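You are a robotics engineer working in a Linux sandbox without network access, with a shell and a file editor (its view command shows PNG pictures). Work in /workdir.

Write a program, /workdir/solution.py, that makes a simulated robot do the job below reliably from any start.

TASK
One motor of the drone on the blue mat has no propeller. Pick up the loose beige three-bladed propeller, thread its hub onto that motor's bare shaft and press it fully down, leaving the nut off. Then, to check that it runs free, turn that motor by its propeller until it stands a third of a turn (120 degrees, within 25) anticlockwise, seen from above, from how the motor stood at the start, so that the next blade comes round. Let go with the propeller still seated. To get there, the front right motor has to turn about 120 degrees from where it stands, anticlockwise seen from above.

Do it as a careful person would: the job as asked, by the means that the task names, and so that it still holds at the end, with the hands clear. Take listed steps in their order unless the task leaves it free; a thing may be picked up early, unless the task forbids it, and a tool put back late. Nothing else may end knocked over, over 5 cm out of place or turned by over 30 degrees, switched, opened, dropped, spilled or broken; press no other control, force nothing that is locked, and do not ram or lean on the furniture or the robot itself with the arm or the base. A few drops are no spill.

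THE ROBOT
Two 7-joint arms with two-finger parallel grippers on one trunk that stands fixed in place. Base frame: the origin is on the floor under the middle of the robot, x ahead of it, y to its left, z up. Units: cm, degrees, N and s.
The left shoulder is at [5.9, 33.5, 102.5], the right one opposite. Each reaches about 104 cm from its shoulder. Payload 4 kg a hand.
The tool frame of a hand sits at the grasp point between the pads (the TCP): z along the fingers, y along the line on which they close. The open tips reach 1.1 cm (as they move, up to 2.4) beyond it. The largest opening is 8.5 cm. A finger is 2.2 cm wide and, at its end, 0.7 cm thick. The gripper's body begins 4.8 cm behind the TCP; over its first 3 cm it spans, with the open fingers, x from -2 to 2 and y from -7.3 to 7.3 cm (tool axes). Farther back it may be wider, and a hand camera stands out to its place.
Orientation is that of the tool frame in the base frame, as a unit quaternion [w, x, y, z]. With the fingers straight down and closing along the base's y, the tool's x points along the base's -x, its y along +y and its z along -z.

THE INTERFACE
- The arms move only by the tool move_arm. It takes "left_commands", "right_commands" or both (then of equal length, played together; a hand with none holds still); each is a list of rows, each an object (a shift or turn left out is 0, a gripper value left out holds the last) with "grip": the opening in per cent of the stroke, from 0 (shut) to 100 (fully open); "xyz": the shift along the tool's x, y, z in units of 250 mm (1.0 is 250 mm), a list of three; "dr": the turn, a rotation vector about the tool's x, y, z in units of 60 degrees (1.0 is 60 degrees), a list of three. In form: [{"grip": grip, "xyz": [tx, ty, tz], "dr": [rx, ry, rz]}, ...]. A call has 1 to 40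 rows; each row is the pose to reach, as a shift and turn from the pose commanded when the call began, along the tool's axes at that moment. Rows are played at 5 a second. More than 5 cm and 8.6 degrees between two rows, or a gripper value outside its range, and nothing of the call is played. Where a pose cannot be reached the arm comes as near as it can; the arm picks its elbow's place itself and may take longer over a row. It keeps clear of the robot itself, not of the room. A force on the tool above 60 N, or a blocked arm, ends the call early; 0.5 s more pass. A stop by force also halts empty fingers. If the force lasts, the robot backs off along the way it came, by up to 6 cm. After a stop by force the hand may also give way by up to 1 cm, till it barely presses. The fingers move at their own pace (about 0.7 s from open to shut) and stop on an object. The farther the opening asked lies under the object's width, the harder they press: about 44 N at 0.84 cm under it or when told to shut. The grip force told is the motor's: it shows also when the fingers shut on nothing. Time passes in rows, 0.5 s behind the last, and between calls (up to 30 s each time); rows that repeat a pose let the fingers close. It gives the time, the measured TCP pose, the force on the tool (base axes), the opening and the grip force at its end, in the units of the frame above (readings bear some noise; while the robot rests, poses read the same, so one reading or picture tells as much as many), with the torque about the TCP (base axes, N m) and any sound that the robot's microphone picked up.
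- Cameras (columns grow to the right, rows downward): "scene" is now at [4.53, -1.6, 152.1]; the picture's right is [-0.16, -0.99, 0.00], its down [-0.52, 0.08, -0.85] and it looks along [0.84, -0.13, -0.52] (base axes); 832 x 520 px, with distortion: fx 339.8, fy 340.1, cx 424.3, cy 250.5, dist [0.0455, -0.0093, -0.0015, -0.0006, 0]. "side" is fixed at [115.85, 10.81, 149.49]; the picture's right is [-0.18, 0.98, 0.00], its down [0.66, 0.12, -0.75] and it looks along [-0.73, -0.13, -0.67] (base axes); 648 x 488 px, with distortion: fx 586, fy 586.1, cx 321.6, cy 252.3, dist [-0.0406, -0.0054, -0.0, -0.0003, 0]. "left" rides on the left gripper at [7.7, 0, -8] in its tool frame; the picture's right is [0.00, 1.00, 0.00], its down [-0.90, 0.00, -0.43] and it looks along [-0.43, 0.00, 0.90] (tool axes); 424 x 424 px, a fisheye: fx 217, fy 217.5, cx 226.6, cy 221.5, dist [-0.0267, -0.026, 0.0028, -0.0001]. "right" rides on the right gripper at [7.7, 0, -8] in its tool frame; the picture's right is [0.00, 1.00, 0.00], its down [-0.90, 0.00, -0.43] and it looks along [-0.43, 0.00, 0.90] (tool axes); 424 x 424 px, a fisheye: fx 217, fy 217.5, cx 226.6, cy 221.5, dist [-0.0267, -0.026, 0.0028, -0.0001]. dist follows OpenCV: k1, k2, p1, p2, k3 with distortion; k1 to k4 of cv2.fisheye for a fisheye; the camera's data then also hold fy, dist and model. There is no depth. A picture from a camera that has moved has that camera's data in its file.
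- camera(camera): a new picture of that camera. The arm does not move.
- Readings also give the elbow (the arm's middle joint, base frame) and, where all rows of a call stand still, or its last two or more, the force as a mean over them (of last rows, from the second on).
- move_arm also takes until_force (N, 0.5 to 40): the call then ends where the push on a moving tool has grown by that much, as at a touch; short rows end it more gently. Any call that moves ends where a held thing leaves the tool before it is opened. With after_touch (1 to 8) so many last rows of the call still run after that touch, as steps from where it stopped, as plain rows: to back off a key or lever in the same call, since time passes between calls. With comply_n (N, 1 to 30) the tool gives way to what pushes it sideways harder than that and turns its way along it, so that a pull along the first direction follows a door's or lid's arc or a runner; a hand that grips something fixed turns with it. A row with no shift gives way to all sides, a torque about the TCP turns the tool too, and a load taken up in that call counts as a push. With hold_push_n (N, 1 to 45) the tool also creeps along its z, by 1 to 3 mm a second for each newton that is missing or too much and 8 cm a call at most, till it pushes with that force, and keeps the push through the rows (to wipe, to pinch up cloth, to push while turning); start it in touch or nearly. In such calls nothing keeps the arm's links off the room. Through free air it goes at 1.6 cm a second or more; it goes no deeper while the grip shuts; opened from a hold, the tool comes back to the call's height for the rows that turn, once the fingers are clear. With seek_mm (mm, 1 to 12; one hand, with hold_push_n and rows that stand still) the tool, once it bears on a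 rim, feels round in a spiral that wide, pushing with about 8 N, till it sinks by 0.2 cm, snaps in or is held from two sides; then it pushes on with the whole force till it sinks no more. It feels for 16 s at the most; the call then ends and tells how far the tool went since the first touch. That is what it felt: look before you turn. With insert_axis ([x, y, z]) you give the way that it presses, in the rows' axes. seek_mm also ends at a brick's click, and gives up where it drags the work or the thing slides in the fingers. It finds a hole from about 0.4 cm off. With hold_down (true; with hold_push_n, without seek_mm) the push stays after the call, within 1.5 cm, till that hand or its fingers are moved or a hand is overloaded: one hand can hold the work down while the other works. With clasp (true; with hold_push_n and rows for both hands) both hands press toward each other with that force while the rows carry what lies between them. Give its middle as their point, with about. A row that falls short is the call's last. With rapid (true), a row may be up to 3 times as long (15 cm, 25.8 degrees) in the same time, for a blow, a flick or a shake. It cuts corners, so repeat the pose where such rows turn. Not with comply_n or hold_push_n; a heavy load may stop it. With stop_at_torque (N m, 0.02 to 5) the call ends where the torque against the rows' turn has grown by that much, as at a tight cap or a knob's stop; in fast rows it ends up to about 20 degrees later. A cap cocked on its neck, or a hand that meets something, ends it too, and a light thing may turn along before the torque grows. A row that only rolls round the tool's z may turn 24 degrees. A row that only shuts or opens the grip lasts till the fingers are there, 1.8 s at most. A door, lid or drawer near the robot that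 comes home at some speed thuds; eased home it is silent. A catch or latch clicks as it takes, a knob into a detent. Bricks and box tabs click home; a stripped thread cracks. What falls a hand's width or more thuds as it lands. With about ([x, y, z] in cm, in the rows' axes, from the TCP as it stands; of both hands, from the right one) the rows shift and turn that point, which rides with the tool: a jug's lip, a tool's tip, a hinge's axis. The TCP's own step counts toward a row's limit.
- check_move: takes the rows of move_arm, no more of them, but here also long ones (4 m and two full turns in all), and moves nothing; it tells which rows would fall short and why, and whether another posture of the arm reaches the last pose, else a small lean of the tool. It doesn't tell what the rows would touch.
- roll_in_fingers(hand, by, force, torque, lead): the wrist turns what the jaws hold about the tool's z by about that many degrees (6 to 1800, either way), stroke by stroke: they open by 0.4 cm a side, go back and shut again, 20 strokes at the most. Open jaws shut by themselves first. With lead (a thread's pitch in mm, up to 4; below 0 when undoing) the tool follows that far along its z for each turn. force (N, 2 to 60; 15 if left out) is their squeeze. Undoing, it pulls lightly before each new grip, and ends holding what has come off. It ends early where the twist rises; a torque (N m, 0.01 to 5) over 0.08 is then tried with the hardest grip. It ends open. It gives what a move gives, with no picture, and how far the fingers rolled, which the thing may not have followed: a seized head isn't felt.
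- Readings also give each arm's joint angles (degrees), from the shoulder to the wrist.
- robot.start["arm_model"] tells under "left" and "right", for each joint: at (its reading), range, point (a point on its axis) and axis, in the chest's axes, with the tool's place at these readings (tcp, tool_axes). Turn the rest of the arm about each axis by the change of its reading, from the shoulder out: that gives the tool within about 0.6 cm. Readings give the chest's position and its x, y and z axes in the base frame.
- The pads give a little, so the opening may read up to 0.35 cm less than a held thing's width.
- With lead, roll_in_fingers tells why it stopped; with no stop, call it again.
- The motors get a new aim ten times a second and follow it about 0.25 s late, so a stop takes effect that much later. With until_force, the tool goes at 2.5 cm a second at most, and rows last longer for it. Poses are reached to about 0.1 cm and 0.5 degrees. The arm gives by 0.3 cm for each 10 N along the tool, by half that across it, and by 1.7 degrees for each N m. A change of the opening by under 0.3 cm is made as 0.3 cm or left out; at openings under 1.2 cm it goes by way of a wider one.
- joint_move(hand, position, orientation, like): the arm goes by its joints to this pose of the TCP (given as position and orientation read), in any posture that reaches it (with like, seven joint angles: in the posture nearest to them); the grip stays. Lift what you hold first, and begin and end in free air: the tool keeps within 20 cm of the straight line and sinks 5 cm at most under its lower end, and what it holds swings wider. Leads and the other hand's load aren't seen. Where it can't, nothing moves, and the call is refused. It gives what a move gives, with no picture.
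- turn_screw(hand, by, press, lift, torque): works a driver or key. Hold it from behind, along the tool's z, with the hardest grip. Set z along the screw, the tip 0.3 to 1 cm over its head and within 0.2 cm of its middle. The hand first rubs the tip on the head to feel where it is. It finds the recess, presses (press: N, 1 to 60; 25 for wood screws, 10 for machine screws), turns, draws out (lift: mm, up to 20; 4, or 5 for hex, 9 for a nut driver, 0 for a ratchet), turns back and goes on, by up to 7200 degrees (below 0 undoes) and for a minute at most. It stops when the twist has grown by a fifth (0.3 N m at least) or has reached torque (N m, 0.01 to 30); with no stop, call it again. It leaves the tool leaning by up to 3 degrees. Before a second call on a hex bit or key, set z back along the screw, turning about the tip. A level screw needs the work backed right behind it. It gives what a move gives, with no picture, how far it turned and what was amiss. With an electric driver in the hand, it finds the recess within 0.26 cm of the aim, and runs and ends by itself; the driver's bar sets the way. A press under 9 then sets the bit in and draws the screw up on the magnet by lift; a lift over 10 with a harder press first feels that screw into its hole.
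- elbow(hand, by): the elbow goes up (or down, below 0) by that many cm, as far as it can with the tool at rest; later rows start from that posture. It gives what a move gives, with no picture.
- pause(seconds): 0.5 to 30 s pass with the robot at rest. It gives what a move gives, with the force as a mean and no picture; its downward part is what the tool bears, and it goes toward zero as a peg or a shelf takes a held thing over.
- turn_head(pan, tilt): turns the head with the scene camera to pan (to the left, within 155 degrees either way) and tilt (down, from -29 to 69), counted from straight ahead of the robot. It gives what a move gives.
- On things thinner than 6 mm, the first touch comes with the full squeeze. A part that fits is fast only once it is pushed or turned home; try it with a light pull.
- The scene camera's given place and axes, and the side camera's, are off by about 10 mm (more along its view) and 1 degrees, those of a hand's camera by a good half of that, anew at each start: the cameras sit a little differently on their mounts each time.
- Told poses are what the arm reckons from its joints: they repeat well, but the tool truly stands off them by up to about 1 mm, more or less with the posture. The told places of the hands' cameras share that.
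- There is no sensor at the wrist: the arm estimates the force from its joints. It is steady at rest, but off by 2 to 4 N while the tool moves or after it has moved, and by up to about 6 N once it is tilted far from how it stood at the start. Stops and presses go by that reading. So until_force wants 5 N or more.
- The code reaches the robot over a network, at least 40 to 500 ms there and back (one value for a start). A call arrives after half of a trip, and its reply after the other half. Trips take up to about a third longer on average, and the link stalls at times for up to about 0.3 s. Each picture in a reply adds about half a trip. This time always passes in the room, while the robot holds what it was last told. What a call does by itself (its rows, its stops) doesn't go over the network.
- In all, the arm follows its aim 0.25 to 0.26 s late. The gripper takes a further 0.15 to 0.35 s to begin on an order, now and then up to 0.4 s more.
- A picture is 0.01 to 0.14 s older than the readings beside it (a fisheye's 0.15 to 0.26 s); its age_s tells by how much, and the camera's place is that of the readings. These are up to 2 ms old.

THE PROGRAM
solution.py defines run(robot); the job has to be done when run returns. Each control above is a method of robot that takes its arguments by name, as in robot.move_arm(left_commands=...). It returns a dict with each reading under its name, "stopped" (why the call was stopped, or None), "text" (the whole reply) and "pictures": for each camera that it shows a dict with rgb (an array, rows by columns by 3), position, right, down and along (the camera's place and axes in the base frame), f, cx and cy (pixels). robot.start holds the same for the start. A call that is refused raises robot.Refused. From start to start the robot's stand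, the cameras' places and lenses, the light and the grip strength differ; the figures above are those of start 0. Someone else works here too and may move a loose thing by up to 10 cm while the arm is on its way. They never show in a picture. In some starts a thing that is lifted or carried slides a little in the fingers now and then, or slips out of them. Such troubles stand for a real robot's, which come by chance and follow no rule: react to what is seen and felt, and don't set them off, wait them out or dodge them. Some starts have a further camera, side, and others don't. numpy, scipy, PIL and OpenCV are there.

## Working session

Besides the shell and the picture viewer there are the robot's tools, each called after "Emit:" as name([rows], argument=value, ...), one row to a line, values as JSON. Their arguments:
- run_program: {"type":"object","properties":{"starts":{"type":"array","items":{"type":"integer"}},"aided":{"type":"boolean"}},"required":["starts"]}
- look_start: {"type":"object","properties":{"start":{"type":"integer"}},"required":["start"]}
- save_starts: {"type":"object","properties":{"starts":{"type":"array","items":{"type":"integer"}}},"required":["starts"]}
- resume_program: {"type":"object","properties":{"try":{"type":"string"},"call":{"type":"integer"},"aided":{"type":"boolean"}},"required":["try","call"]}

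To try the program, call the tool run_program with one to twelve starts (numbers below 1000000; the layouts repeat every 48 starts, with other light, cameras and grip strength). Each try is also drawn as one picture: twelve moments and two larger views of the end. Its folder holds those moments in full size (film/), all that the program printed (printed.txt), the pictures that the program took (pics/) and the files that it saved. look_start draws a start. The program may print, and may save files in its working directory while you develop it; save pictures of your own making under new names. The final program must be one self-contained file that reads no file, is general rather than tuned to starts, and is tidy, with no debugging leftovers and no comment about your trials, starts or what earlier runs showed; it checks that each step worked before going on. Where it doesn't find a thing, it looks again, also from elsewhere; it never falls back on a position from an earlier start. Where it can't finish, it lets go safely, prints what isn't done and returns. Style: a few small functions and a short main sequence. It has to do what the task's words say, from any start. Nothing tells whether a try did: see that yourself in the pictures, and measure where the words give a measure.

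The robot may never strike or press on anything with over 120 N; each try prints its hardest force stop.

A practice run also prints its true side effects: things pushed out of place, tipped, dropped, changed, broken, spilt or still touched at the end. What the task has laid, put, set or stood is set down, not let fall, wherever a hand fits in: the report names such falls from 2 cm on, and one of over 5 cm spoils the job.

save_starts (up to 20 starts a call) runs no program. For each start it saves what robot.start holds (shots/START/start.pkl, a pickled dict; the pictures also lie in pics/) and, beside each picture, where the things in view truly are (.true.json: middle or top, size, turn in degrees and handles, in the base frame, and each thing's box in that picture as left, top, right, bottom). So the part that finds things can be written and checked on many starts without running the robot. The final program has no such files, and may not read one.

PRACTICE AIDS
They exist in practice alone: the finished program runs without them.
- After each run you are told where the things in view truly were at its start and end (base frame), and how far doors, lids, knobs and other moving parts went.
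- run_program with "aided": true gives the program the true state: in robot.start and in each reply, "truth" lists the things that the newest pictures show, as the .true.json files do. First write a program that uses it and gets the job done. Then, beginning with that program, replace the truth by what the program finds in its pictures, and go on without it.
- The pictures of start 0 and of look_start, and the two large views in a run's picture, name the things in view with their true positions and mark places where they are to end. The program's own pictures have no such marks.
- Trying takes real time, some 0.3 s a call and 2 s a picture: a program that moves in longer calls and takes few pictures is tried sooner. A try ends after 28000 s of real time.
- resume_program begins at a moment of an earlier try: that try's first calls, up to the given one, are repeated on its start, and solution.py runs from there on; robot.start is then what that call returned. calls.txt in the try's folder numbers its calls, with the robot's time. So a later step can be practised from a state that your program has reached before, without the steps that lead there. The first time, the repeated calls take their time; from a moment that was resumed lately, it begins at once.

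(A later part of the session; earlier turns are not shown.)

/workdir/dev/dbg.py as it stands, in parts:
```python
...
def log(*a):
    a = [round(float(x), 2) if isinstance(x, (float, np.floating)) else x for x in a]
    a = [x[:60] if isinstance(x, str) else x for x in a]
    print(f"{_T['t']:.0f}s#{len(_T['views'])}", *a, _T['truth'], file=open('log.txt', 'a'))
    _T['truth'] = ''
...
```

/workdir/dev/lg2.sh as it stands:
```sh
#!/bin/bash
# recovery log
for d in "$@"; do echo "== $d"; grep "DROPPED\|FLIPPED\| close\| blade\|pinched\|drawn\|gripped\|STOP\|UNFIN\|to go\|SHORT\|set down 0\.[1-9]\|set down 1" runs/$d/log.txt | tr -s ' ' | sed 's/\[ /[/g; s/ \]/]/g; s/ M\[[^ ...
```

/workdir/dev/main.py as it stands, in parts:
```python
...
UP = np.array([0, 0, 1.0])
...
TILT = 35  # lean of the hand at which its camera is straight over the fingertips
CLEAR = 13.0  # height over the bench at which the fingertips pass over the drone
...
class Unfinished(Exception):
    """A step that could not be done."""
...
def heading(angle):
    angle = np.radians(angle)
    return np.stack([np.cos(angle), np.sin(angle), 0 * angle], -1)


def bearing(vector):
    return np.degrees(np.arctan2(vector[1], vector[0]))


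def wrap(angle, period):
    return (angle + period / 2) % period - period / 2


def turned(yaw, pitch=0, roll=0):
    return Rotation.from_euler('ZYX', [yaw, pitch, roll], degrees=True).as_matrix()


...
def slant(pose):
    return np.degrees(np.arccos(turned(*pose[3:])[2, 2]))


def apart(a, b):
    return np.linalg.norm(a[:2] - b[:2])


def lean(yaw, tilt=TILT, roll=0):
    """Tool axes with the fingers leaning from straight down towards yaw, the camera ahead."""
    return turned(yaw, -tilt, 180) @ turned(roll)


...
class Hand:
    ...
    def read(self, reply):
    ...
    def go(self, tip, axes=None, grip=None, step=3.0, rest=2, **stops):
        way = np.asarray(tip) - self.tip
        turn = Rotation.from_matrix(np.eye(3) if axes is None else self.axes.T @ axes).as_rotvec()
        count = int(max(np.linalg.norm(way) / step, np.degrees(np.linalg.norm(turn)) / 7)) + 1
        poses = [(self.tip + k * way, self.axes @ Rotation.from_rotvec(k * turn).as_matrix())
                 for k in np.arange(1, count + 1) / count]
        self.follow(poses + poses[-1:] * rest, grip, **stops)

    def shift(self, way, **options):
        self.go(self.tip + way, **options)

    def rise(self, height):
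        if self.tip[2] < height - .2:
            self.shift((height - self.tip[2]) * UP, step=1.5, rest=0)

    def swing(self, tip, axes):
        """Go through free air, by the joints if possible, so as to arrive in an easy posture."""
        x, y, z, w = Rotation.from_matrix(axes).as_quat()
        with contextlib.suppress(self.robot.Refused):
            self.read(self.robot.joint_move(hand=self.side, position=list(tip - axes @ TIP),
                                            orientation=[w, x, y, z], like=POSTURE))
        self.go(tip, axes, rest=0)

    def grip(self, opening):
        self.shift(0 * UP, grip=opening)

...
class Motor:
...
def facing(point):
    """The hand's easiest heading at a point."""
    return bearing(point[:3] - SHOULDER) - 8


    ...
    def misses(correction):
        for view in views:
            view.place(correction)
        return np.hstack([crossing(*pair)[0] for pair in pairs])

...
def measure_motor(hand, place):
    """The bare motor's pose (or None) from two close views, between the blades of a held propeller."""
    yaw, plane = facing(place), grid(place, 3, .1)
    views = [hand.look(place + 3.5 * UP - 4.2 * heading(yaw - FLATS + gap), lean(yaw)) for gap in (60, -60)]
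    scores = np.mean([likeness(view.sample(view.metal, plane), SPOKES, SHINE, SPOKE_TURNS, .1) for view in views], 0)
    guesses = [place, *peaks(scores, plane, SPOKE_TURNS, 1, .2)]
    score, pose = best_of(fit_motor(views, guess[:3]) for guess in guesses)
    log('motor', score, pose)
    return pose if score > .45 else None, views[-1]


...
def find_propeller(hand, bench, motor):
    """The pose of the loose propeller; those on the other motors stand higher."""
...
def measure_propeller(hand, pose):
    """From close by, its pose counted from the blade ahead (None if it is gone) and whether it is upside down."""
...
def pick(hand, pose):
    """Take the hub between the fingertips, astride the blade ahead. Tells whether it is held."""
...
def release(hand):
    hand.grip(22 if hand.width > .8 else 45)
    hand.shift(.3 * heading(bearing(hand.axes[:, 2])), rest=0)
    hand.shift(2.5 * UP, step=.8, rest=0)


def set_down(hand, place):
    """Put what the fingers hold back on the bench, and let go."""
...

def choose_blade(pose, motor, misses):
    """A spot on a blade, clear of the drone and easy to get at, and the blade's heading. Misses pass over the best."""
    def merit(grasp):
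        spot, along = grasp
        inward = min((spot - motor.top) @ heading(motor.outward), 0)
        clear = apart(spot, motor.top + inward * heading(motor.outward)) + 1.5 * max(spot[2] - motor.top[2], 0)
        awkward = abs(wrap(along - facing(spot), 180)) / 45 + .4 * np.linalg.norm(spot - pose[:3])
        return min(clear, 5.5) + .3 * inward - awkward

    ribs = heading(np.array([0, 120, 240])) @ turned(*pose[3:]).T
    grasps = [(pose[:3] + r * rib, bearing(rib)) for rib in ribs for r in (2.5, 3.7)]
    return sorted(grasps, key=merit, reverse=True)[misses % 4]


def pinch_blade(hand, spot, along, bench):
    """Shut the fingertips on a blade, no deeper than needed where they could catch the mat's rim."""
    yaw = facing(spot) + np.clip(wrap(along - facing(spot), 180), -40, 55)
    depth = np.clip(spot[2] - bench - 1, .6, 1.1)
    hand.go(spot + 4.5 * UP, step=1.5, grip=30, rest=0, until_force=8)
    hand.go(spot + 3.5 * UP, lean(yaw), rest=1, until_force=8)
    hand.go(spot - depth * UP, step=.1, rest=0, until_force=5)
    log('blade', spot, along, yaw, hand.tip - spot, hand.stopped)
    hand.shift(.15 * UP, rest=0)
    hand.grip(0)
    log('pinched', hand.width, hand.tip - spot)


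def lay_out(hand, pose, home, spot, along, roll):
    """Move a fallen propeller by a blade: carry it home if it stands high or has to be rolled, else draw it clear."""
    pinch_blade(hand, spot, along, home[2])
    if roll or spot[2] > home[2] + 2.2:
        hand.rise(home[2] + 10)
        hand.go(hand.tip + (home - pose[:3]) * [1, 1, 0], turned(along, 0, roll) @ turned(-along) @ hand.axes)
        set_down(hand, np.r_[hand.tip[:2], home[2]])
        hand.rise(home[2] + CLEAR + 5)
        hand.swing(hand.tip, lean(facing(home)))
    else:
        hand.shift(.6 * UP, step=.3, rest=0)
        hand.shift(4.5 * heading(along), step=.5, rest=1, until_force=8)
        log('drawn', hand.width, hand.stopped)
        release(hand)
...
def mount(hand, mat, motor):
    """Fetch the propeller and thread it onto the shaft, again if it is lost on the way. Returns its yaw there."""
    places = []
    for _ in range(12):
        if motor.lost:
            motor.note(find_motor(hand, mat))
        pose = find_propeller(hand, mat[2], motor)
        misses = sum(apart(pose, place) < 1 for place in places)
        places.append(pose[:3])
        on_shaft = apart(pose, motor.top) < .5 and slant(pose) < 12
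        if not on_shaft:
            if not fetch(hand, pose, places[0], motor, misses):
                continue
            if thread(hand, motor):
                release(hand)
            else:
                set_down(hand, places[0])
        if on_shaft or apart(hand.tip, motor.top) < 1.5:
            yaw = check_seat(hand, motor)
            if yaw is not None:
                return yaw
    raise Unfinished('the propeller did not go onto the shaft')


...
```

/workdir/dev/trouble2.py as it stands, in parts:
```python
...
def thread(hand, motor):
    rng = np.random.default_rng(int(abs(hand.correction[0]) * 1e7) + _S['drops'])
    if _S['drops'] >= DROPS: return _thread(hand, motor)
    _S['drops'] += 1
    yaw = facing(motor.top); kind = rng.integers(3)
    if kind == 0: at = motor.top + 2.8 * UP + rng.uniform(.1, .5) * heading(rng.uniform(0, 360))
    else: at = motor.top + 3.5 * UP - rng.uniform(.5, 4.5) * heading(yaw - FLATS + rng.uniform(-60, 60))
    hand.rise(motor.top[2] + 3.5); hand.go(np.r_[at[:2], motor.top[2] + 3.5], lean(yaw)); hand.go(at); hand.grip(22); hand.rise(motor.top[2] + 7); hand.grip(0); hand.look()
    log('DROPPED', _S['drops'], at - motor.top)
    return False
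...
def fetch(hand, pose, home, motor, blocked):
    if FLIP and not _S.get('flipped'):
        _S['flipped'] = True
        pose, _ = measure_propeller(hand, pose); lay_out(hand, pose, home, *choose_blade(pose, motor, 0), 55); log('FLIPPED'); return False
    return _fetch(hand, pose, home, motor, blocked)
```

```bash
cd /workdir; dev/lg2.sh 035_start31 | head -24;  dev/lg2.sh 035_start32 | head -40;  dev/lg2.sh 035_start33 | head -48;  dev/lg2.sh 035_start34 | head -48
```

```text
== 035_start31
#15 close 53.2 0.8 54.3 [65.7 9.8 80.4 2.7 -1.6 0.4] | T [67.3, 9.5, 80.4] y-90.0 t2 M -0.0
#15 gripped 1.2 [-0.0 0.0 -0.1] 
#16 DROPPED 1 [-2.0 1.9 3.5] | T [79.5, -0.9, 82.1] y-97.0 t18 M -0.0
#25 close 32.7 0.8 33.7 [78.0 -0.3 81.8 -4.4 -19.1 0.1] | T [79.5, -0.9, 82.1] y-97.0 t18 M -0.0
#25 blade [77.0 1.8 81.4] 114.2 -21.5 [0. 0.0 -0.4] None 
#25 pinched 0.0 [-0.0 0.1 -0.0] 
#25 STOP the held thing left the tool
#25 drawn 0.0 None 
#34 close 36.0 0.9 39.3 [78.4 0.1 81.0 -5.6 -0.8 1.6] | T [79.9, -0.3, 81.1] y-98.0 t0 M -0.0
#34 blade [76.9 3.5 81.1] 114.3 -20.4 [-0. -0.0 -0.3] None 
#34 pinched 0.0 [0.0 0.0 0.0] 
#34 STOP the held thing left the tool
#34 drawn 0.0 stopped in row 3 (rithe held thing left the tool; 
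#43 close 35.1 0.8 39.1 [78.7 0.4 81.1 -11.8 0.3 0.] | T [80.1, -0.2, 81.1] y-105.0 t0 M -0.0
#43 blade [77.6 3.9 81.1] 108.1 74.5 [0.0 0.0 -0.4] None 
#43 pinched 0.0 [0.1 0.0 0.] 
#43 STOP the held thing left the tool
#43 drawn 0.0 None 
#52 close 37.7 0.8 39.6 [78.3 0.4 81.1 -25.4 -0. 0.2] | T [79.6, -0.6, 81.1] y-118.0 t0 M -0.0
#52 blade [78.0 4.0 81.1] 94.6 74.5 [0.0 -0.0 -0.3] None 
#52 pinched 0.8 [-0.0 0.1 -0.1] 
#52 STOP the held thing left the tool
#52 drawn 0.0 stopped in row 1 (rithe held thing left the tool; 
== 035_start32
#15 close 45.4 0.8 48.3 [60.9 9.6 80.5 2.5 -1.5 0.3] | T [62.3, 9.5, 80.4] y-90.0 t2 M -0.0
#15 gripped 1.2 [-0.1 -0.0 -0.2] 
#16 DROPPED 1 [-1.6 2.6 3.5] | T [74.5, -0.8, 82.1] y-101.0 t18 M 0.0
#25 close 32.6 0.9 38.7 [73.2 -0.4 81.8 -8.9 -18.3 -0.5] | T [74.5, -0.8, 82.1] y-101.0 t18 M 0.0
#25 blade [72.3 1.9 81.4] 109.6 75.0 [0.0 -0.0 -0.5] None 
#25 pinched 0.0 [0.1 -0.0 0.0] 
#25 STOP the held thing left the tool
#25 drawn 0.0 None 
#34 close 33.2 0.9 37.9 [72.7 -0.3 81.7 -19.2 -17.6 -0.4] | T [73.9, -1.0, 82.0] y-112.0 t17 M -5.9
#34 blade [70.9 -1.9 81.4] -138.1 41.8 [-0.0 -0.0 -0.2] touch 
#34 pinched 0.3 [0.0 -0.0 0.2] 
#34 drawn 0.0 touch 
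#43 close 32.2 0.9 36.7 [72.6 -0.9 82.7 -29.3 -37.2 2.0] | T [73.5, -1.6, 83.4] y-120.0 t37 M -9.4
#43 blade [72.8 1.4 82.0] 86.3 74.6 [0.0 -0.0 -0.6] None 
#43 pinched 1.3 [-0.0 0.0 -0.3] 
#43 STOP the held thing left the tool
#43 drawn 0.0 stopped in row 5 (rithe held thing left the tool; 
#52 close 38.3 0.9 38.5 [72.8 0.9 81.4 -30.3 -11.8 -1.0] | T [73.9, 0.1, 81.6] y-123.0 t11 M -9.8
#52 blade [70.6 -0.2 81.2] -149.9 30.0 [-0.0 -0.0 -0.4] None 
#52 pinched 0.7 [-0.1 0.3 -0.0] 
#52 drawn 0.2 touch 
#61 close 34.5 0.9 38.8 [72.7 0.5 82.2 -52.0 -28.8 1.2] | T [73.3, -0.5, 82.8] y-144.0 t29 M -9.8
#61 blade [73.7 2.7 81.7] 65.2 65.2 [-0.0 -0.0 -0.5] None 
#61 pinched 1.4 [0.0 -0.0 -0.4] 
#61 drawn 1.4 None 
#67 SHORT [75.4 7.5 88.1] [75.1 6.4 90.0] [42.2 76.9 9.2 1.9 23.6 88.6 -68.6] 
#70 close 34.6 0.8 37.8 [74.8 4.4 81.1 -51.7 0.5 0.1] | T [75.5, 3.2, 81.1] y-144.0 t0 M -10.5
#70 gripped 1.2 [-0.0 0.0 -0.2] 
#71 DROPPED 2 [-1.3 1.4 3.5] | T [75.3, -0.4, 81.1] y-109.0 t0 M -10.5
#80 close 31.9 0.9 34.6 [74.0 0.1 81.1 -16.5 -0.1 0.8] | T [75.3, -0.4, 81.1] y-109.0 t0 M -10.5
#80 blade [73.1 3.7 81.2] 103.5 75.9 [0.0 0.0 -0.5] None 
#80 pinched 0.0 [-0.0 0.0 -0.1] 
#80 STOP the held thing left the tool
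#80 drawn 0.0 None 
#89 close 33.9 0.9 35.5 [73.9 0.1 81.1 -21.4 0.0 0.4] | T [75.2, -0.6, 81.1] y-114.0 t0 M -10.5
#89 blade [71.1 -2.1 81.1] -141.4 38.5 [0.0 -0.0 0.4] touch 
#89 pinched 0.0 [0.0 -0.0 0.5] 
#89 drawn 0.0 None 
#98 close 31.8 0.9 31.5 [73.9 0.1 81.1 -21.4 0.2 0.4] | T [75.2, -0.6, 81.1] y-114.0 t0 M -11.1
== 035_start33
#15 close 58.2 0.8 59.9 [60.8 -0.3 80.3 2.8 -1.5 -0.3] | T [62.3, -0.5, 80.4] y-90.0 t2 M -0.0
#15 gripped 1.2 [-0.1 -0.0 -0.1] 
#16 DROPPED 1 [0.3 -0.1 2.8] | T [77.5, -9.7, 81.1] y-119.0 t7 M -0.0
#29 close 36.0 0.8 38.2 [76.3 -8.8 80.9 -26.6 4.8 -5.6] | T [77.5, -9.7, 81.1] y-119.0 t7 M -0.0
#29 blade [79.6 -10.4 80.6] -26.6 -26.6 [-0.0 0.0 1.0] touch 
#29 pinched 0.0 [-0.0 0.0 1.1] 
#29 drawn 0.0 None 
#38 close 36.7 0.8 40.2 [76.3 -8.8 81.0 -26.8 5.0 -6.0] | T [77.5, -9.7, 81.1] y-119.0 t7 M 0.1
#38 blade [78.5 -9.9 80.8] -26.8 -26.8 [-0.0 0.0 0.0] touch 
#38 pinched 0.0 [0.0 0. 0.3] 
#38 drawn 0.0 None 
#47 close 37.7 0.8 38.8 [76.1 -8.9 81.0 -33.4 0.1 -0.1] | T [77.3, -9.9, 81.1] y-126.0 t0 M 0.1
#47 blade [78.2 -10.3 81.0] -33.4 -30.2 [0.0 0.0 0.1] touch 
#47 pinched 0.0 [-0.0 -0.0 0.3] 
#47 drawn 0.0 None 
#56 close 37.2 0.8 40.2 [76.0 -8.9 80.8 -34.7 -0.0 0.2] | T [77.2, -9.9, 81.1] y-127.0 t0 M 1.7
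#56 blade [79.1 -11.0 80.8] -34.7 -30.9 [0.0 -0.0 0.7] touch 
#56 pinched 0.0 [0.0 0. 0.9] 
#56 drawn 0.0 None 
#65 close 36.5 0.8 35.6 [76.1 -8.9 80.9 -34.6 0.4 -0.1] | T [77.2, -9.9, 81.1] y-127.0 t0 M 1.7
#65 blade [76.3 -6.4 80.9] 85.3 68.0 [0.0 0.0 -0.3] None 
#65 pinched 0.9 [-0.0 0.2 0.0] 
#65 drawn 0.4 touch 
#74 close 39.6 0.8 44.3 [74.4 -8.5 81.4 -57.8 -14.4 -0.9] | T [75.1, -9.8, 81.8] y-151.0 t14 M 1.7
#74 blade [71.9 -8.6 81.1] -177.2 2.7 [-0.0 -0.0 -0.4] None 
#74 pinched 0.7 [-0.1 0.1 0.1] 
#74 drawn 0.2 touch 
#83 close 34.0 0.9 36.9 [72.8 -9.6 82.0 35.7 12.7 -22.8] | T [72.9, -10.9, 82.6] y-174.0 t26 M 1.8
#83 blade [70.5 -8.8 81.4] 160.8 -19.1 [-0.0 0.0 -0.5] None 
#83 pinched 0.6 [-0.0 0.3 0.0] 
#83 drawn 0.2 touch 
#92 close 35.6 0.8 35.3 [71.5 -11.0 80.9 20.3 0.9 0.5] | T [71.2, -12.3, 81.1] y168.0 t1 M 1.1
#92 blade [69.6 -9.4 81.] 140.3 -27.3 [0.0 0.0 -0.3] None 
#92 pinched 0.7 [0.2 0.4 0.1] 
#92 drawn 0.3 touch 
#101 close 33.6 0.8 36.9 [71.2 -11.1 81.1 19.3 -9.8 -1.0] | T [70.9, -12.4, 81.1] y166.0 t11 M 1.1
#101 blade [68.4 -8.7 80.7] 138.8 -26.4 [0.0 0.0 -0.1] touch 
#101 pinched 0.0 [-0.0 0.1 0.2] 
#101 STOP the held thing left the tool
#101 drawn 0.0 None 
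#110 close 37.6 0.8 39.6 [71.6 -10.9 80.9 21.3 0.1 1.2] | T [71.3, -12.2, 81.1] y169.0 t1 M 1.1
#110 blade [73.9 -9.9 80.9] 21.3 21.3 [0.0 0.0 1.9] touch 
#110 pinched 0.0 [0.0 0.0 2.1] 
#110 drawn 0.0 None 
#119 close 37.5 0.8 41.4 [71.6 -10.9 81.0 21.3 0.6 0.3] | T [71.3, -12.2, 81.1] y169.0 t1 M -4.5
#119 blade [75.1 -9.5 80.9] 21.3 21.3 [0.0 0.0 1.5] touch 
#119 pinched 0.0 [-0.0 0. 1.7] 
== 035_start34
#15 close 59.6 0.8 63.8 [60.9 4.8 80.3 3.0 -1.5 -1.0] | T [62.3, 4.5, 80.4] y-90.0 t2 M -0.0
#15 gripped 1.2 [-0.1 0.0 -0.0] 
#16 DROPPED 1 [-1.1 -0.9 3.5] | T [73.5, -10.2, 81.7] y-105.0 t12 M -0.0
#29 close 44.8 0.8 50.5 [72.3 -9.6 81.2 -12.0 -11.5 -0.5] | T [73.5, -10.2, 81.7] y-105.0 t12 M -0.0
#29 blade [70.7 -11.4 81.0] -131.6 48.4 [-0.0 0.0 -0.2] None 
#29 pinched 0.8 [-0.3 0.3 -0.] 
#29 drawn 0.3 touch 
#38 close 42.4 0.8 47.0 [73.1 -10.7 81.6 -26.1 -4.6 10.6] | T [74.1, -11.6, 81.8] y-118.0 t11 M -0.0
#38 blade [71.0 -12.1 81.1] -145.8 34.1 [-0.0 -0.0 -0.3] None 
#38 pinched 0.8 [-0.2 0.4 0.1] 
#38 drawn 0.3 touch 
#47 close 38.9 0.8 45.0 [73.0 -10.8 81.4 -31.8 8.2 15.1] | T [73.9, -11.7, 81.2] y-127.0 t17 M -0.0
#47 blade [69.7 -12.4 80.8] -154.1 25.8 [0.0 0.0 -0.1] touch 
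#47 pinched 0.0 [0.1 0.0 0.2] 
#47 STOP the held thing left the tool
#47 drawn 0.0 None 
#56 close 38.7 0.8 45.1 [73.0 -10.5 81.5 -34.3 7.5 15.2] | T [73.9, -11.6, 81.3] y-130.0 t18 M -0.0
#56 blade [73.2 -8.2 82.2] 84.7 67.6 [0. 0.0 2.6] touch 
#56 pinched 0.0 [0.0 0.0 2.8] 
#56 drawn 0.0 None 
#65 close 40.0 0.8 46.0 [73.0 -10.5 81.4 -34.2 8.0 15.2] | T [73.9, -11.6, 81.3] y-130.0 t18 M -0.0
#65 blade [73.3 -7.0 82.5] 84.7 68.4 [0.0 0.1 1.5] touch 
#65 pinched 0.0 [-0.0 -0.0 1.7] 
#65 drawn 0.0 None 
#74 close 38.0 0.8 43.3 [72.9 -10.6 81.3 -34.1 7.3 14.5] | T [73.9, -11.6, 81.3] y-129.0 t18 M 0.6
#74 blade [70.7 -11.6 80.9] -156.0 23.9 [-0.0 0.0 -0.1] touch 
#74 STOP the held thing left the tool
#74 pinched 0.0 [-0. 0.0 0.4] 
#74 drawn 0.0 None 
#83 close 39.9 0.8 42.6 [72.7 -10.2 81.4 -36.0 7.5 15.7] | T [73.6, -11.3, 81.3] y-132.0 t19 M 0.6
#83 blade [73.0 -7.9 82.2] 83.0 67.8 [-0. 0.0 2.3] touch 
#83 pinched 0.0 [0.0 0.0 2.4] 
#83 drawn 0.0 None 
#92 close 38.4 0.8 42.2 [72.7 -10.2 81.4 -35.9 8.4 16.4] | T [73.6, -11.3, 81.3] y-132.0 t19 M 0.7
#92 blade [73.2 -6.7 82.6] 82.9 68.6 [0.0 0.1 0.9] touch 
#92 pinched 0.0 [0.0 -0.0 1.0] 
#101 close 41.8 0.8 44.2 [72.7 -10.4 81.5 -35.7 7.7 16.2] | T [73.6, -11.4, 81.3] y-131.0 t19 M 0.4
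#101 blade [70.4 -11.3 81.1] -158.1 21.8 [0. 0.0 -0.3] None 
#101 pinched 1.4 [-0.0 0.2 -0.2] 
#101 drawn 1.4 None 
#110 close 47.4 0.8 57.7 [68.5 -11.9 80.8 -36.5 -5.8 -2.1] | T [69.4, -13.0, 81.1] y-130.0 t6 M 0.4
#110 gripped 1.2 [-0.1 -0.0 0.0] 
#111 DROPPED 2 [-3.1 2.7 3.5] | T [73.4, -5.3, 81.1] y-99.0 t1 M 0.4
#120 close 45.5 0.8 47.8 [72.1 -4.8 81.0 -6.4 0.1 -0.7] | T [73.4, -5.3, 81.1] y-99.0 t1 M 0.4
#120 blade [69.9 -7.8 81.0] -126.4 53.5 [0.0 0.0 -0.3] None 
#120 pinched 0.7 [-0.1 0.1 -0.2] 
#120 drawn 0.2 touch 
```

```bash
cd /workdir; cat > dev/exp_drag.py <<'EOF'

# ---- drag experiments (development only)
def mount(hand, mat, motor):
    home = None; last = None
    for trial in TRIALS + [None]:
        pose = find_propeller(hand, mat[2], motor); pose, inv = measure_propeller(hand, pose)
        if pose is None: log('RES lost'); continue
        if last is not None: log('RES', *last[0], 'moved', turned(-last[2]) @ (pose[:3] - last[1][:3]), 'yaw', wrap(pose[3] - last[1][3], 120), 'inv', inv)
        if trial is None: break
        home = pose[:3] + [-3, -3, 0] if home is None else home
        want = bearing(home - pose[:3])
        along = want + wrap(pose[3] - want, 120)
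        r, opening, back, tilt, lift = trial
        spot = pose[:3] + r * heading(along)
        yaw = facing(spot) + np.clip(wrap(along - facing(spot), 180), -50, 60)
        hand.go(spot + 3 * UP, lean(yaw, tilt), grip=26, rest=1)
        hand.go(spot + .6 * UP, rest=1)
        hand.go(spot - 1.2 * UP, step=.08, rest=0, until_force=5); z = hand.tip[2] - spot[2]
        hand.shift(back * UP, rest=0)
        hand.grip(opening); w0, z1 = hand.width, hand.tip[2] - spot[2]
        t0 = hand.tip
        hand.shift(4.5 * heading(along) + lift * UP, step=.4, rest=0, until_force=8)
        last = (trial, 'off', round(wrap(along - yaw, 360)), 'z', np.array([z, z1]), 'w', np.array([w0, hand.width]), 'went', np.linalg.norm(hand.tip - t0), str(hand.stopped)[:5]), pose, along
        release(hand)
    raise Unfinished('experiment over')
EOF
(cat dev/main.py dev/dbg.py; echo "TRIALS=[(4.5,0,.1,35,0),(4.5,0,.1,35,0),(4.5,0,.1,20,0),(1.5,11,.15,35,0),(1.5,11,.15,35,0),(1.5,11,.15,35,0),(4,10,.15,35,0),(4,10,.15,35,0),(5.5,0,.1,35,0),(5.5,0,.1,35,0),(1.2,0,.1,35,0),(1.2,0,.1,35,0),(3.5,0,.0,35,.5),(3.5,0,.0,35,.5)]"; cat dev/exp_drag.py) > solution.py
```

```text
(no output)
```

Emit:
run_program(starts=[32], aided=true)

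```text
start 32: the program ran to its end; ended at 559 s after 333 calls; force stops 0; side effects: none; picture: runs/036_start32/film.png
truly, at the start (base frame, cm): front right motor middle [75.3, -3.0, 83.1], turned to -0.0 degrees (shut 0.0, open 360.0); propeller middle [62.3, 9.5, 80.4], turned -90.0 degrees; propeller nut middle [74.8, -21.1, 84.8], turned -90.0 degrees; propeller middle [74.6, -22.5, 84.2], turned -90.0 degrees; printed camera mount middle [69.5, 17.0, 81.2], turned -90.0 degrees; front left motor middle [74.8, -21.1, 83.1], turned to -0.0 degrees (shut 0.0, open 360.0)
truly, at the end (base frame, cm): front right motor middle [75.3, -3.0, 83.1], turned to -0.0 degrees (shut 0.0, open 360.0); propeller middle [62.7, 3.6, 80.3], turned 171.0 degrees; printed camera mount middle [69.5, 17.0, 81.2], turned -90.0 degrees; solder reel middle [79.5, 17.0, 84.3], turned to -0.0 degrees (shut 0.0, open 360.0); solder dispenser middle [78.6, 17.0, 82.9], turned -90.0 degrees; circuit board middle [70.0, 24.0, 80.6], turned -90.0 degrees; racing drone middle [81.8, -12.2, 85.3], turned 116.0 degrees; front battery strap middle [84.1, -12.3, 86.5], turned to -0.0 degrees (shut -12.0, open 35.0); propeller nut middle [88.9, -3.4, 84.9], turned -90.0 degrees; propeller nut middle [74.8, -21.1, 84.8], turned -90.0 degrees; propeller middle [89.7, -2.6, 84.2], turned -90.0 degrees; propeller middle [74.6, -22.5, 84.2], turned -90.0 degrees; rear battery strap middle [86.7, -11.7, 86.5], turned to 0.0 degrees (shut -12.0, open 35.0); rear right motor middle [88.9, -3.4, 83.1], turned to -0.0 degrees (shut 0.0, open 360.0); circuit board middle [70.0, 29.0, 80.6], turned -82.0 degrees; front left motor middle [74.8, -21.1, 83.1], turned to -0.0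 degrees (shut 0.0, open 360.0)
truly, parts that move: front right motor turns from 0 (shut) to 360 (open) degrees: -0 at the start, -0 to -0 on the way, -0 at the end; front left motor turns from 0 (shut) to 360 (open) degrees: -0 at the start, -0 to -0 on the way, -0 at the end; front battery strap turns from -12 (shut) to 35 (open) degrees: -0 at the start, -0 to -0 on the way, -0 at the end; rear battery strap turns from -12 (shut) to 35 (open) degrees: 0 at the start, 0 to 0 on the way, 0 at the end; rear right motor turns from 0 (shut) to 360 (open) degrees: -0 at the start, -0 to -0 on the way, -0 at the end; rear left motor turns from 0 (shut) to 360 (open) degrees: -0 at the start, -0 to -0 on the way, -0 at the end; solder reel turns from 0 (shut) to 360 (open) degrees: -0 at the start, -0 to -0 on the way, -0 at the end; inner screw box lid turns from 0 (shut) to 150 (open) degrees: -0 at the start, -0 to -0 on the way, -0 at the end
Not done: threading the propeller, pressing it down, turning the motor (experiment over).
```

```bash
cd /workdir; grep "RES" runs/036_start32/log.txt | tr -s ' ' | sed 's/\[ /[/g; s/ \]/]/g; s/^[0-9]*s#[0-9]* RES//; s/| T.*//'
```

```text
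 (4.5, 0, 0.1, 35, 0) off -180 z [-0.43 0.08] w [0.53 0.15] went 0.85 touch moved [0.48 1.83 -0.02] yaw -19.53 inv False 
 (4.5, 0, 0.1, 35, 0) off -180 z [-0.42 0.25] w [0.4 0.12] went 1.14 touch moved [0.82 2.18 0.06] yaw -20.92 inv False 
 (4.5, 0, 0.1, 20, 0) off -180 z [-0.44 -0.02] w [0.53 0.2] went 0.95 touch moved [0.27 0.97 -0.05] yaw -10.51 inv False 
 (1.5, 11, 0.15, 35, 0) off -180 z [-0.41 -0.26] w [0.95 1.] went 4.48 None moved [2.68 0.21 -0.02] yaw -7.01 inv False 
 (1.5, 11, 0.15, 35, 0) off -180 z [-0.36 -0.24] w [0.93 0.88] went 4.45 None moved [3.84 0.52 -0.02] yaw -19.66 inv False 
 (1.5, 11, 0.15, 35, 0) off 0 z [-0.38 -0.25] w [0.95 1.] went 4.54 None moved [2.51 0.11 0.02] yaw -7.01 inv False 
 (4, 10, 0.15, 35, 0) off 177 z [-0.39 -0.25] w [0.88 0.75] went 4.51 None moved [2.38 -0.39 -0.04] yaw 2.08 inv False 
 (4, 10, 0.15, 35, 0) off 0 z [-0.35 -0.22] w [0.88 0.85] went 4.48 None moved [0.85 -0.21 0.06] yaw -0.69 inv False 
 (5.5, 0, 0.1, 35, 0) off -166 z [-0.43 -0.11] w [0.25 0.12] went 4.23 None moved [5.15 3.8 0.01] yaw -37.15 inv False 
 (5.5, 0, 0.1, 35, 0) off 143 z [-0.37 -0.22] w [0. 0.] went 1.08 stopp moved [-0.05 -0.18 -0.05] yaw -2.34 inv False 
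 (1.2, 0, 0.1, 35, 0) off 144 z [-0.32 0.1] w [0.4 0.] went 0.28 touch moved [0.26 -0.6 0.01] yaw 24.33 inv False 
 (1.2, 0, 0.1, 35, 0) off 168 z [-0.34 0.15] w [0.53 0.] went 0.55 touch moved [0.5 -0.24 -0.06] yaw -2.97 inv False 
 (3.5, 0, 0.0, 35, 0.5) off 163 z [-0.29 0.1] w [0. 0.] went 0.94 stopp moved [-0.01 -0.5 0.14] yaw -1.36 inv False 
 (3.5, 0, 0.0, 35, 0.5) off 161 z [-0.46 -0.04] w [0. 0.] went 1.09 stopp moved [0.08 -0.8 -0.03] yaw 4.09 inv False 
```

```bash
cd /workdir; sed -i 's/hand.shift(4.5 \* heading(along)/hand.shift(6.5 * heading(along)/' dev/exp_drag.py; (cat dev/main.py dev/dbg.py; echo "TRIALS=[(1.4,9,.15,35,0)]*4+[(1.4,7,.15,35,0)]*3+[(1.4,9,.3,35,0)]*3"; cat dev/exp_drag.py; cat <<'EOF'
_m = mount
def mount(hand, mat, motor):
    for base, way in ((motor.top + [-8, 2.5, 0], np.array([1., 0, 0])), (motor.top + [2, 11, 0], np.array([0, -1., 0]))):
        hand.rise(88); zs = []
        for k in np.arange(0, 5, .4):
            at = np.r_[(base + k * way)[:2], 82]
            hand.go(at + (4 if k == 0 else 0) * UP, lean(10), grip=0, rest=0); hand.go(at, rest=1)
            hand.go(at - 2.6 * UP, step=.08, rest=0, until_force=5); zs.append(hand.tip[2]); hand.rise(82)
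        log('RES edge', base, way, np.array(zs))
    _m(hand, mat, motor)
EOF
) > solution.py
```

```text
(no output)
```

Emit:
run_program(starts=[32], aided=true)

```text
start 32: the program ran to its end; ended at 651 s after 355 calls; force stops 0; side effects: none; picture: runs/037_start32/film.png
truly, at the start (base frame, cm): front right motor middle [75.3, -3.0, 83.1], turned to -0.0 degrees (shut 0.0, open 360.0); propeller middle [62.3, 9.5, 80.4], turned -90.0 degrees; propeller nut middle [74.8, -21.1, 84.8], turned -90.0 degrees; propeller middle [74.6, -22.5, 84.2], turned -90.0 degrees; printed camera mount middle [69.5, 17.0, 81.2], turned -90.0 degrees; front left motor middle [74.8, -21.1, 83.1], turned to -0.0 degrees (shut 0.0, open 360.0)
truly, at the end (base frame, cm): front right motor middle [75.3, -3.0, 83.1], turned to 0.0 degrees (shut 0.0, open 360.0); propeller middle [56.9, 7.5, 80.4], turned 115.0 degrees; printed camera mount middle [69.5, 17.0, 81.2], turned -90.0 degrees; circuit board middle [70.0, 24.0, 80.6], turned -90.0 degrees; solder reel middle [79.5, 17.0, 84.3], turned to -0.0 degrees (shut 0.0, open 360.0); solder dispenser middle [78.6, 17.0, 82.9], turned -90.0 degrees; circuit board middle [70.0, 29.0, 80.6], turned -82.0 degrees; racing drone middle [81.9, -12.2, 85.3], turned 117.0 degrees; front battery strap middle [84.1, -12.3, 86.5], turned to -0.1 degrees (shut -12.0, open 35.0); propeller nut middle [74.8, -21.1, 84.8], turned -90.0 degrees; propeller middle [89.7, -2.6, 84.2], turned -90.0 degrees; propeller middle [74.6, -22.5, 84.2], turned -90.0 degrees; rear right motor middle [88.9, -3.3, 83.1], turned to 0.0 degrees (shut 0.0, open 360.0); front left motor middle [74.8, -21.1, 83.1], turned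 to -0.0 degrees (shut 0.0, open 360.0); rear battery strap middle [86.7, -11.7, 86.5], turned to 0.0 degrees (shut -12.0, open 35.0); board holder middle [89.5, 17.5, 81.3], turned -90.0 degrees
truly, parts that move: front right motor turns from 0 (shut) to 360 (open) degrees: -0 at the start, -0 to -0 on the way, 0 at the end; front left motor turns from 0 (shut) to 360 (open) degrees: -0 at the start, -0 to -0 on the way, -0 at the end; front battery strap turns from -12 (shut) to 35 (open) degrees: -0 at the start, -0.1 to -0 on the way, -0.1 at the end; rear battery strap turns from -12 (shut) to 35 (open) degrees: 0 at the start, 0 to 0 on the way, 0 at the end; rear right motor turns from 0 (shut) to 360 (open) degrees: -0 at the start, -0 to -0 on the way, 0 at the end; rear left motor turns from 0 (shut) to 360 (open) degrees: -0 at the start, -0 to -0 on the way, -0 at the end; solder reel turns from 0 (shut) to 360 (open) degrees: -0 at the start, -0 to -0 on the way, -0 at the end; inner screw box lid turns from 0 (shut) to 150 (open) degrees: -0 at the start, -0 to -0 on the way, -0 at the end
Not done: threading the propeller, pressing it down, turning the motor (experiment over).
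```

```bash
cd /workdir; grep "RES" runs/037_start32/log.txt | tr -s ' ' | sed 's/\[ /[/g; s/ \]/]/g; s/^[0-9]*s#[0-9]* RES//; s/| T.*//'
```

```text
 edge [67.24 -0.55 83.59] [1. 0. 0.] [80.54 80.54 80.55 80.53 80.56 80.7 80.86 80.88 80.74 80.75 80.76 80.75 80.74] 
 edge [77.24 7.95 83.59] [0. -1. 0.] [80.75 80.74 80.75 80.73 80.74 80.73 80.74 80.75 80.74 80.74 80.72 80.72 80.75] 
 (1.4, 9, 0.15, 35, 0) off -180 z [-0.45 -0.25] w [0.85 0.85] went 6.38 None moved [6.04 0.58 -0.02] yaw -23.49 inv False 
 (1.4, 9, 0.15, 35, 0) off 11 z [-0.42 -0.16] w [0.72 0.8] went 3.49 touch moved [3.84 0.51 0.06] yaw -28.96 inv False 
 (1.4, 9, 0.15, 35, 0) off -29 z [-0.43 -0.05] w [0.68 0.8] went 1.97 touch moved [1.88 -0.42 -0.01] yaw 3.32 inv False 
 (1.4, 9, 0.15, 35, 0) off 0 z [-0.47 -0.12] w [0.68 0.45] went 1.13 touch moved [1.12 0.34 -0.03] yaw -20.06 inv False 
 (1.4, 7, 0.15, 35, 0) off -180 z [-0.4 -0.05] w [0.68 0.6] went 1.82 stopp moved [1.51 0.34 -0.01] yaw -20.99 inv False 
 (1.4, 7, 0.15, 35, 0) off 0 z [-0.39 -0.02] w [0.68 0.4] went 0.99 touch moved [1.01 0.5 0.] yaw -19.11 inv False 
 (1.4, 7, 0.15, 35, 0) off -180 z [-0.42 -0.09] w [0.72 0.35] went 1.53 touch moved [1.37 0.12 -0.11] yaw -21.32 inv False 
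 (1.4, 9, 0.3, 35, 0) off 0 z [-0.29 0.04] w [0.85 0.85] went 6.44 None moved [1.71 -0.16 0.11] yaw -0.52 inv False 
 (1.4, 9, 0.3, 35, 0) off 21 z [-0.44 -0.12] w [0.75 0.72] went 5.07 touch moved [3.13 0.86 0.01] yaw -22.88 inv False 
 (1.4, 9, 0.3, 35, 0) off -12 z [-0.42 -0.09] w [0.85 0.8] went 6.43 None moved [1.6 -0.26 0.02] yaw -0.56 inv False 
```

```bash
cd /workdir; python3 - <<'EOF'
s=open('dev/main.py').read()
def rep(a,b):
    global s
    assert s.count(a)==1,(s.count(a),a)
    s=s.replace(a,b)
def between(a,b,new):
    global s
    i=s.index(a); j=s.index(b); s=s[:i]+new+s[j:]
rep("3.5 * UP - 4.2 * heading(","3.5 * UP - 5 * heading(")
between("def choose_blade(","def mount(",'''def choose_blade(pose, motor, misses):
    """The direction of a blade that is clear of the drone and easy to get at; another after two misses."""
    def merit(blade):
        spot = pose[:3] + 3 * blade
        inward = min((spot - motor.top) @ heading(motor.outward), 0)
        clear = apart(spot, motor.top + inward * heading(motor.outward)) + 2 * max(spot[2] - motor.top[2], 0)
        return min(clear, 6) + .4 * inward - abs(wrap(bearing(blade) - facing(spot), 180)) / 60

    blades = heading(np.array([0, 120, 240])) @ turned(*pose[3:]).T
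    return sorted(blades, key=merit, reverse=True)[misses // 2 % 2]


def straddle(hand, spot, blade, depth, tilt=TILT):
    """Lower the open fingertips on both sides of a blade, to that depth under spot or to just over the bench."""
    yaw = facing(spot) + np.clip(wrap(bearing(blade) - facing(spot), 180), -45, 65)
    hand.go(spot + 4.5 * UP, step=1.5, grip=27, rest=0, until_force=8)
    hand.go(spot + 3 * UP, lean(yaw, tilt), rest=1, until_force=8)
    hand.go(spot - depth * UP, step=.1, rest=0, until_force=5)
    log('blade', spot, bearing(blade), yaw, hand.tip - spot, hand.stopped)
    hand.shift(.15 * UP, rest=0)


def draw_clear(hand, pose, blade):
    """Drag the propeller along a low blade. The fingers fork its root loosely: squeezed, it would roll and jam."""
    straddle(hand, pose[:3] + 1.5 * blade, blade, 2)
    hand.grip(11)
    log('pinched', hand.width, hand.tip - pose[:3])
    hand.shift(5.5 * heading(bearing(blade)) + .1 * UP, step=.4, rest=0, until_force=7)
    log('drawn', hand.width, hand.stopped)
    hand.grip(27)


def carry_home(hand, pose, blade, home, turn_over):
    """Lift the propeller by a blade and lay it down at home, on its other side if asked."""
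    spot, along = pose[:3] + 3 * blade, bearing(blade)
    straddle(hand, spot, blade, 1.3 if turn_over else min(spot[2] - home[2] - .5, 1.3), 5 if turn_over else TILT)
    hand.grip(0)
    log('pinched', hand.width, hand.tip - spot)
    hand.rise(home[2] + 10)
    roll = turned(along, 0, 55 * turn_over) @ turned(-along)
    hand.go(hand.tip + (home - pose[:3]) * [1, 1, 0], roll @ hand.axes)
    set_down(hand, np.r_[hand.tip[:2], home[2]])
    hand.rise(home[2] + CLEAR + 5)
    hand.swing(hand.tip, lean(facing(home)))


def fetch(hand, pose, home, motor, misses):
    """Take the propeller by its hub if it lies fit for that, else lay it out afresh. Tells whether it is held."""
    pose, inverted = measure_propeller(hand, pose)
    if pose is None:
        return False
    cramped = slant(pose) > 13 or apart(pose, motor.top) < (8 if inverted or misses % 2 else 4.7)
    blade = choose_blade(pose, motor, misses)
    if not cramped and not inverted:
        if pick(hand, pose):
            return True
        set_down(hand, home)
    elif cramped and (pose[:3] + 3 * blade - home)[2] < 1.6:
        draw_clear(hand, pose, blade)
    else:
        carry_home(hand, pose, blade, home, inverted)
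    return False


''')
open('dev/main.py','w').write(s)
t=open('dev/trouble2.py').read()
t=t.replace("lay_out(hand, pose, home, *choose_blade(pose, motor, 0), 55)","carry_home(hand, pose, choose_blade(pose, motor, 0), home, True)")
t=t.replace("kind = rng.integers(3)","kind = rng.integers(2)").replace("rng.uniform(.1, .5)","rng.uniform(.05, .35)").replace("rng.uniform(.5, 4.5)","rng.uniform(.5, 5)")
open('dev/trouble2.py','w').write(t)
EOF
sed -i 's/for _ in range(12):/for _ in range(14):/' dev/main.py
(cat dev/main.py dev/dbg.py; echo "DROPS=3; FLIP=False"; cat dev/trouble2.py) > solution.py
```

```text
(no output)
```

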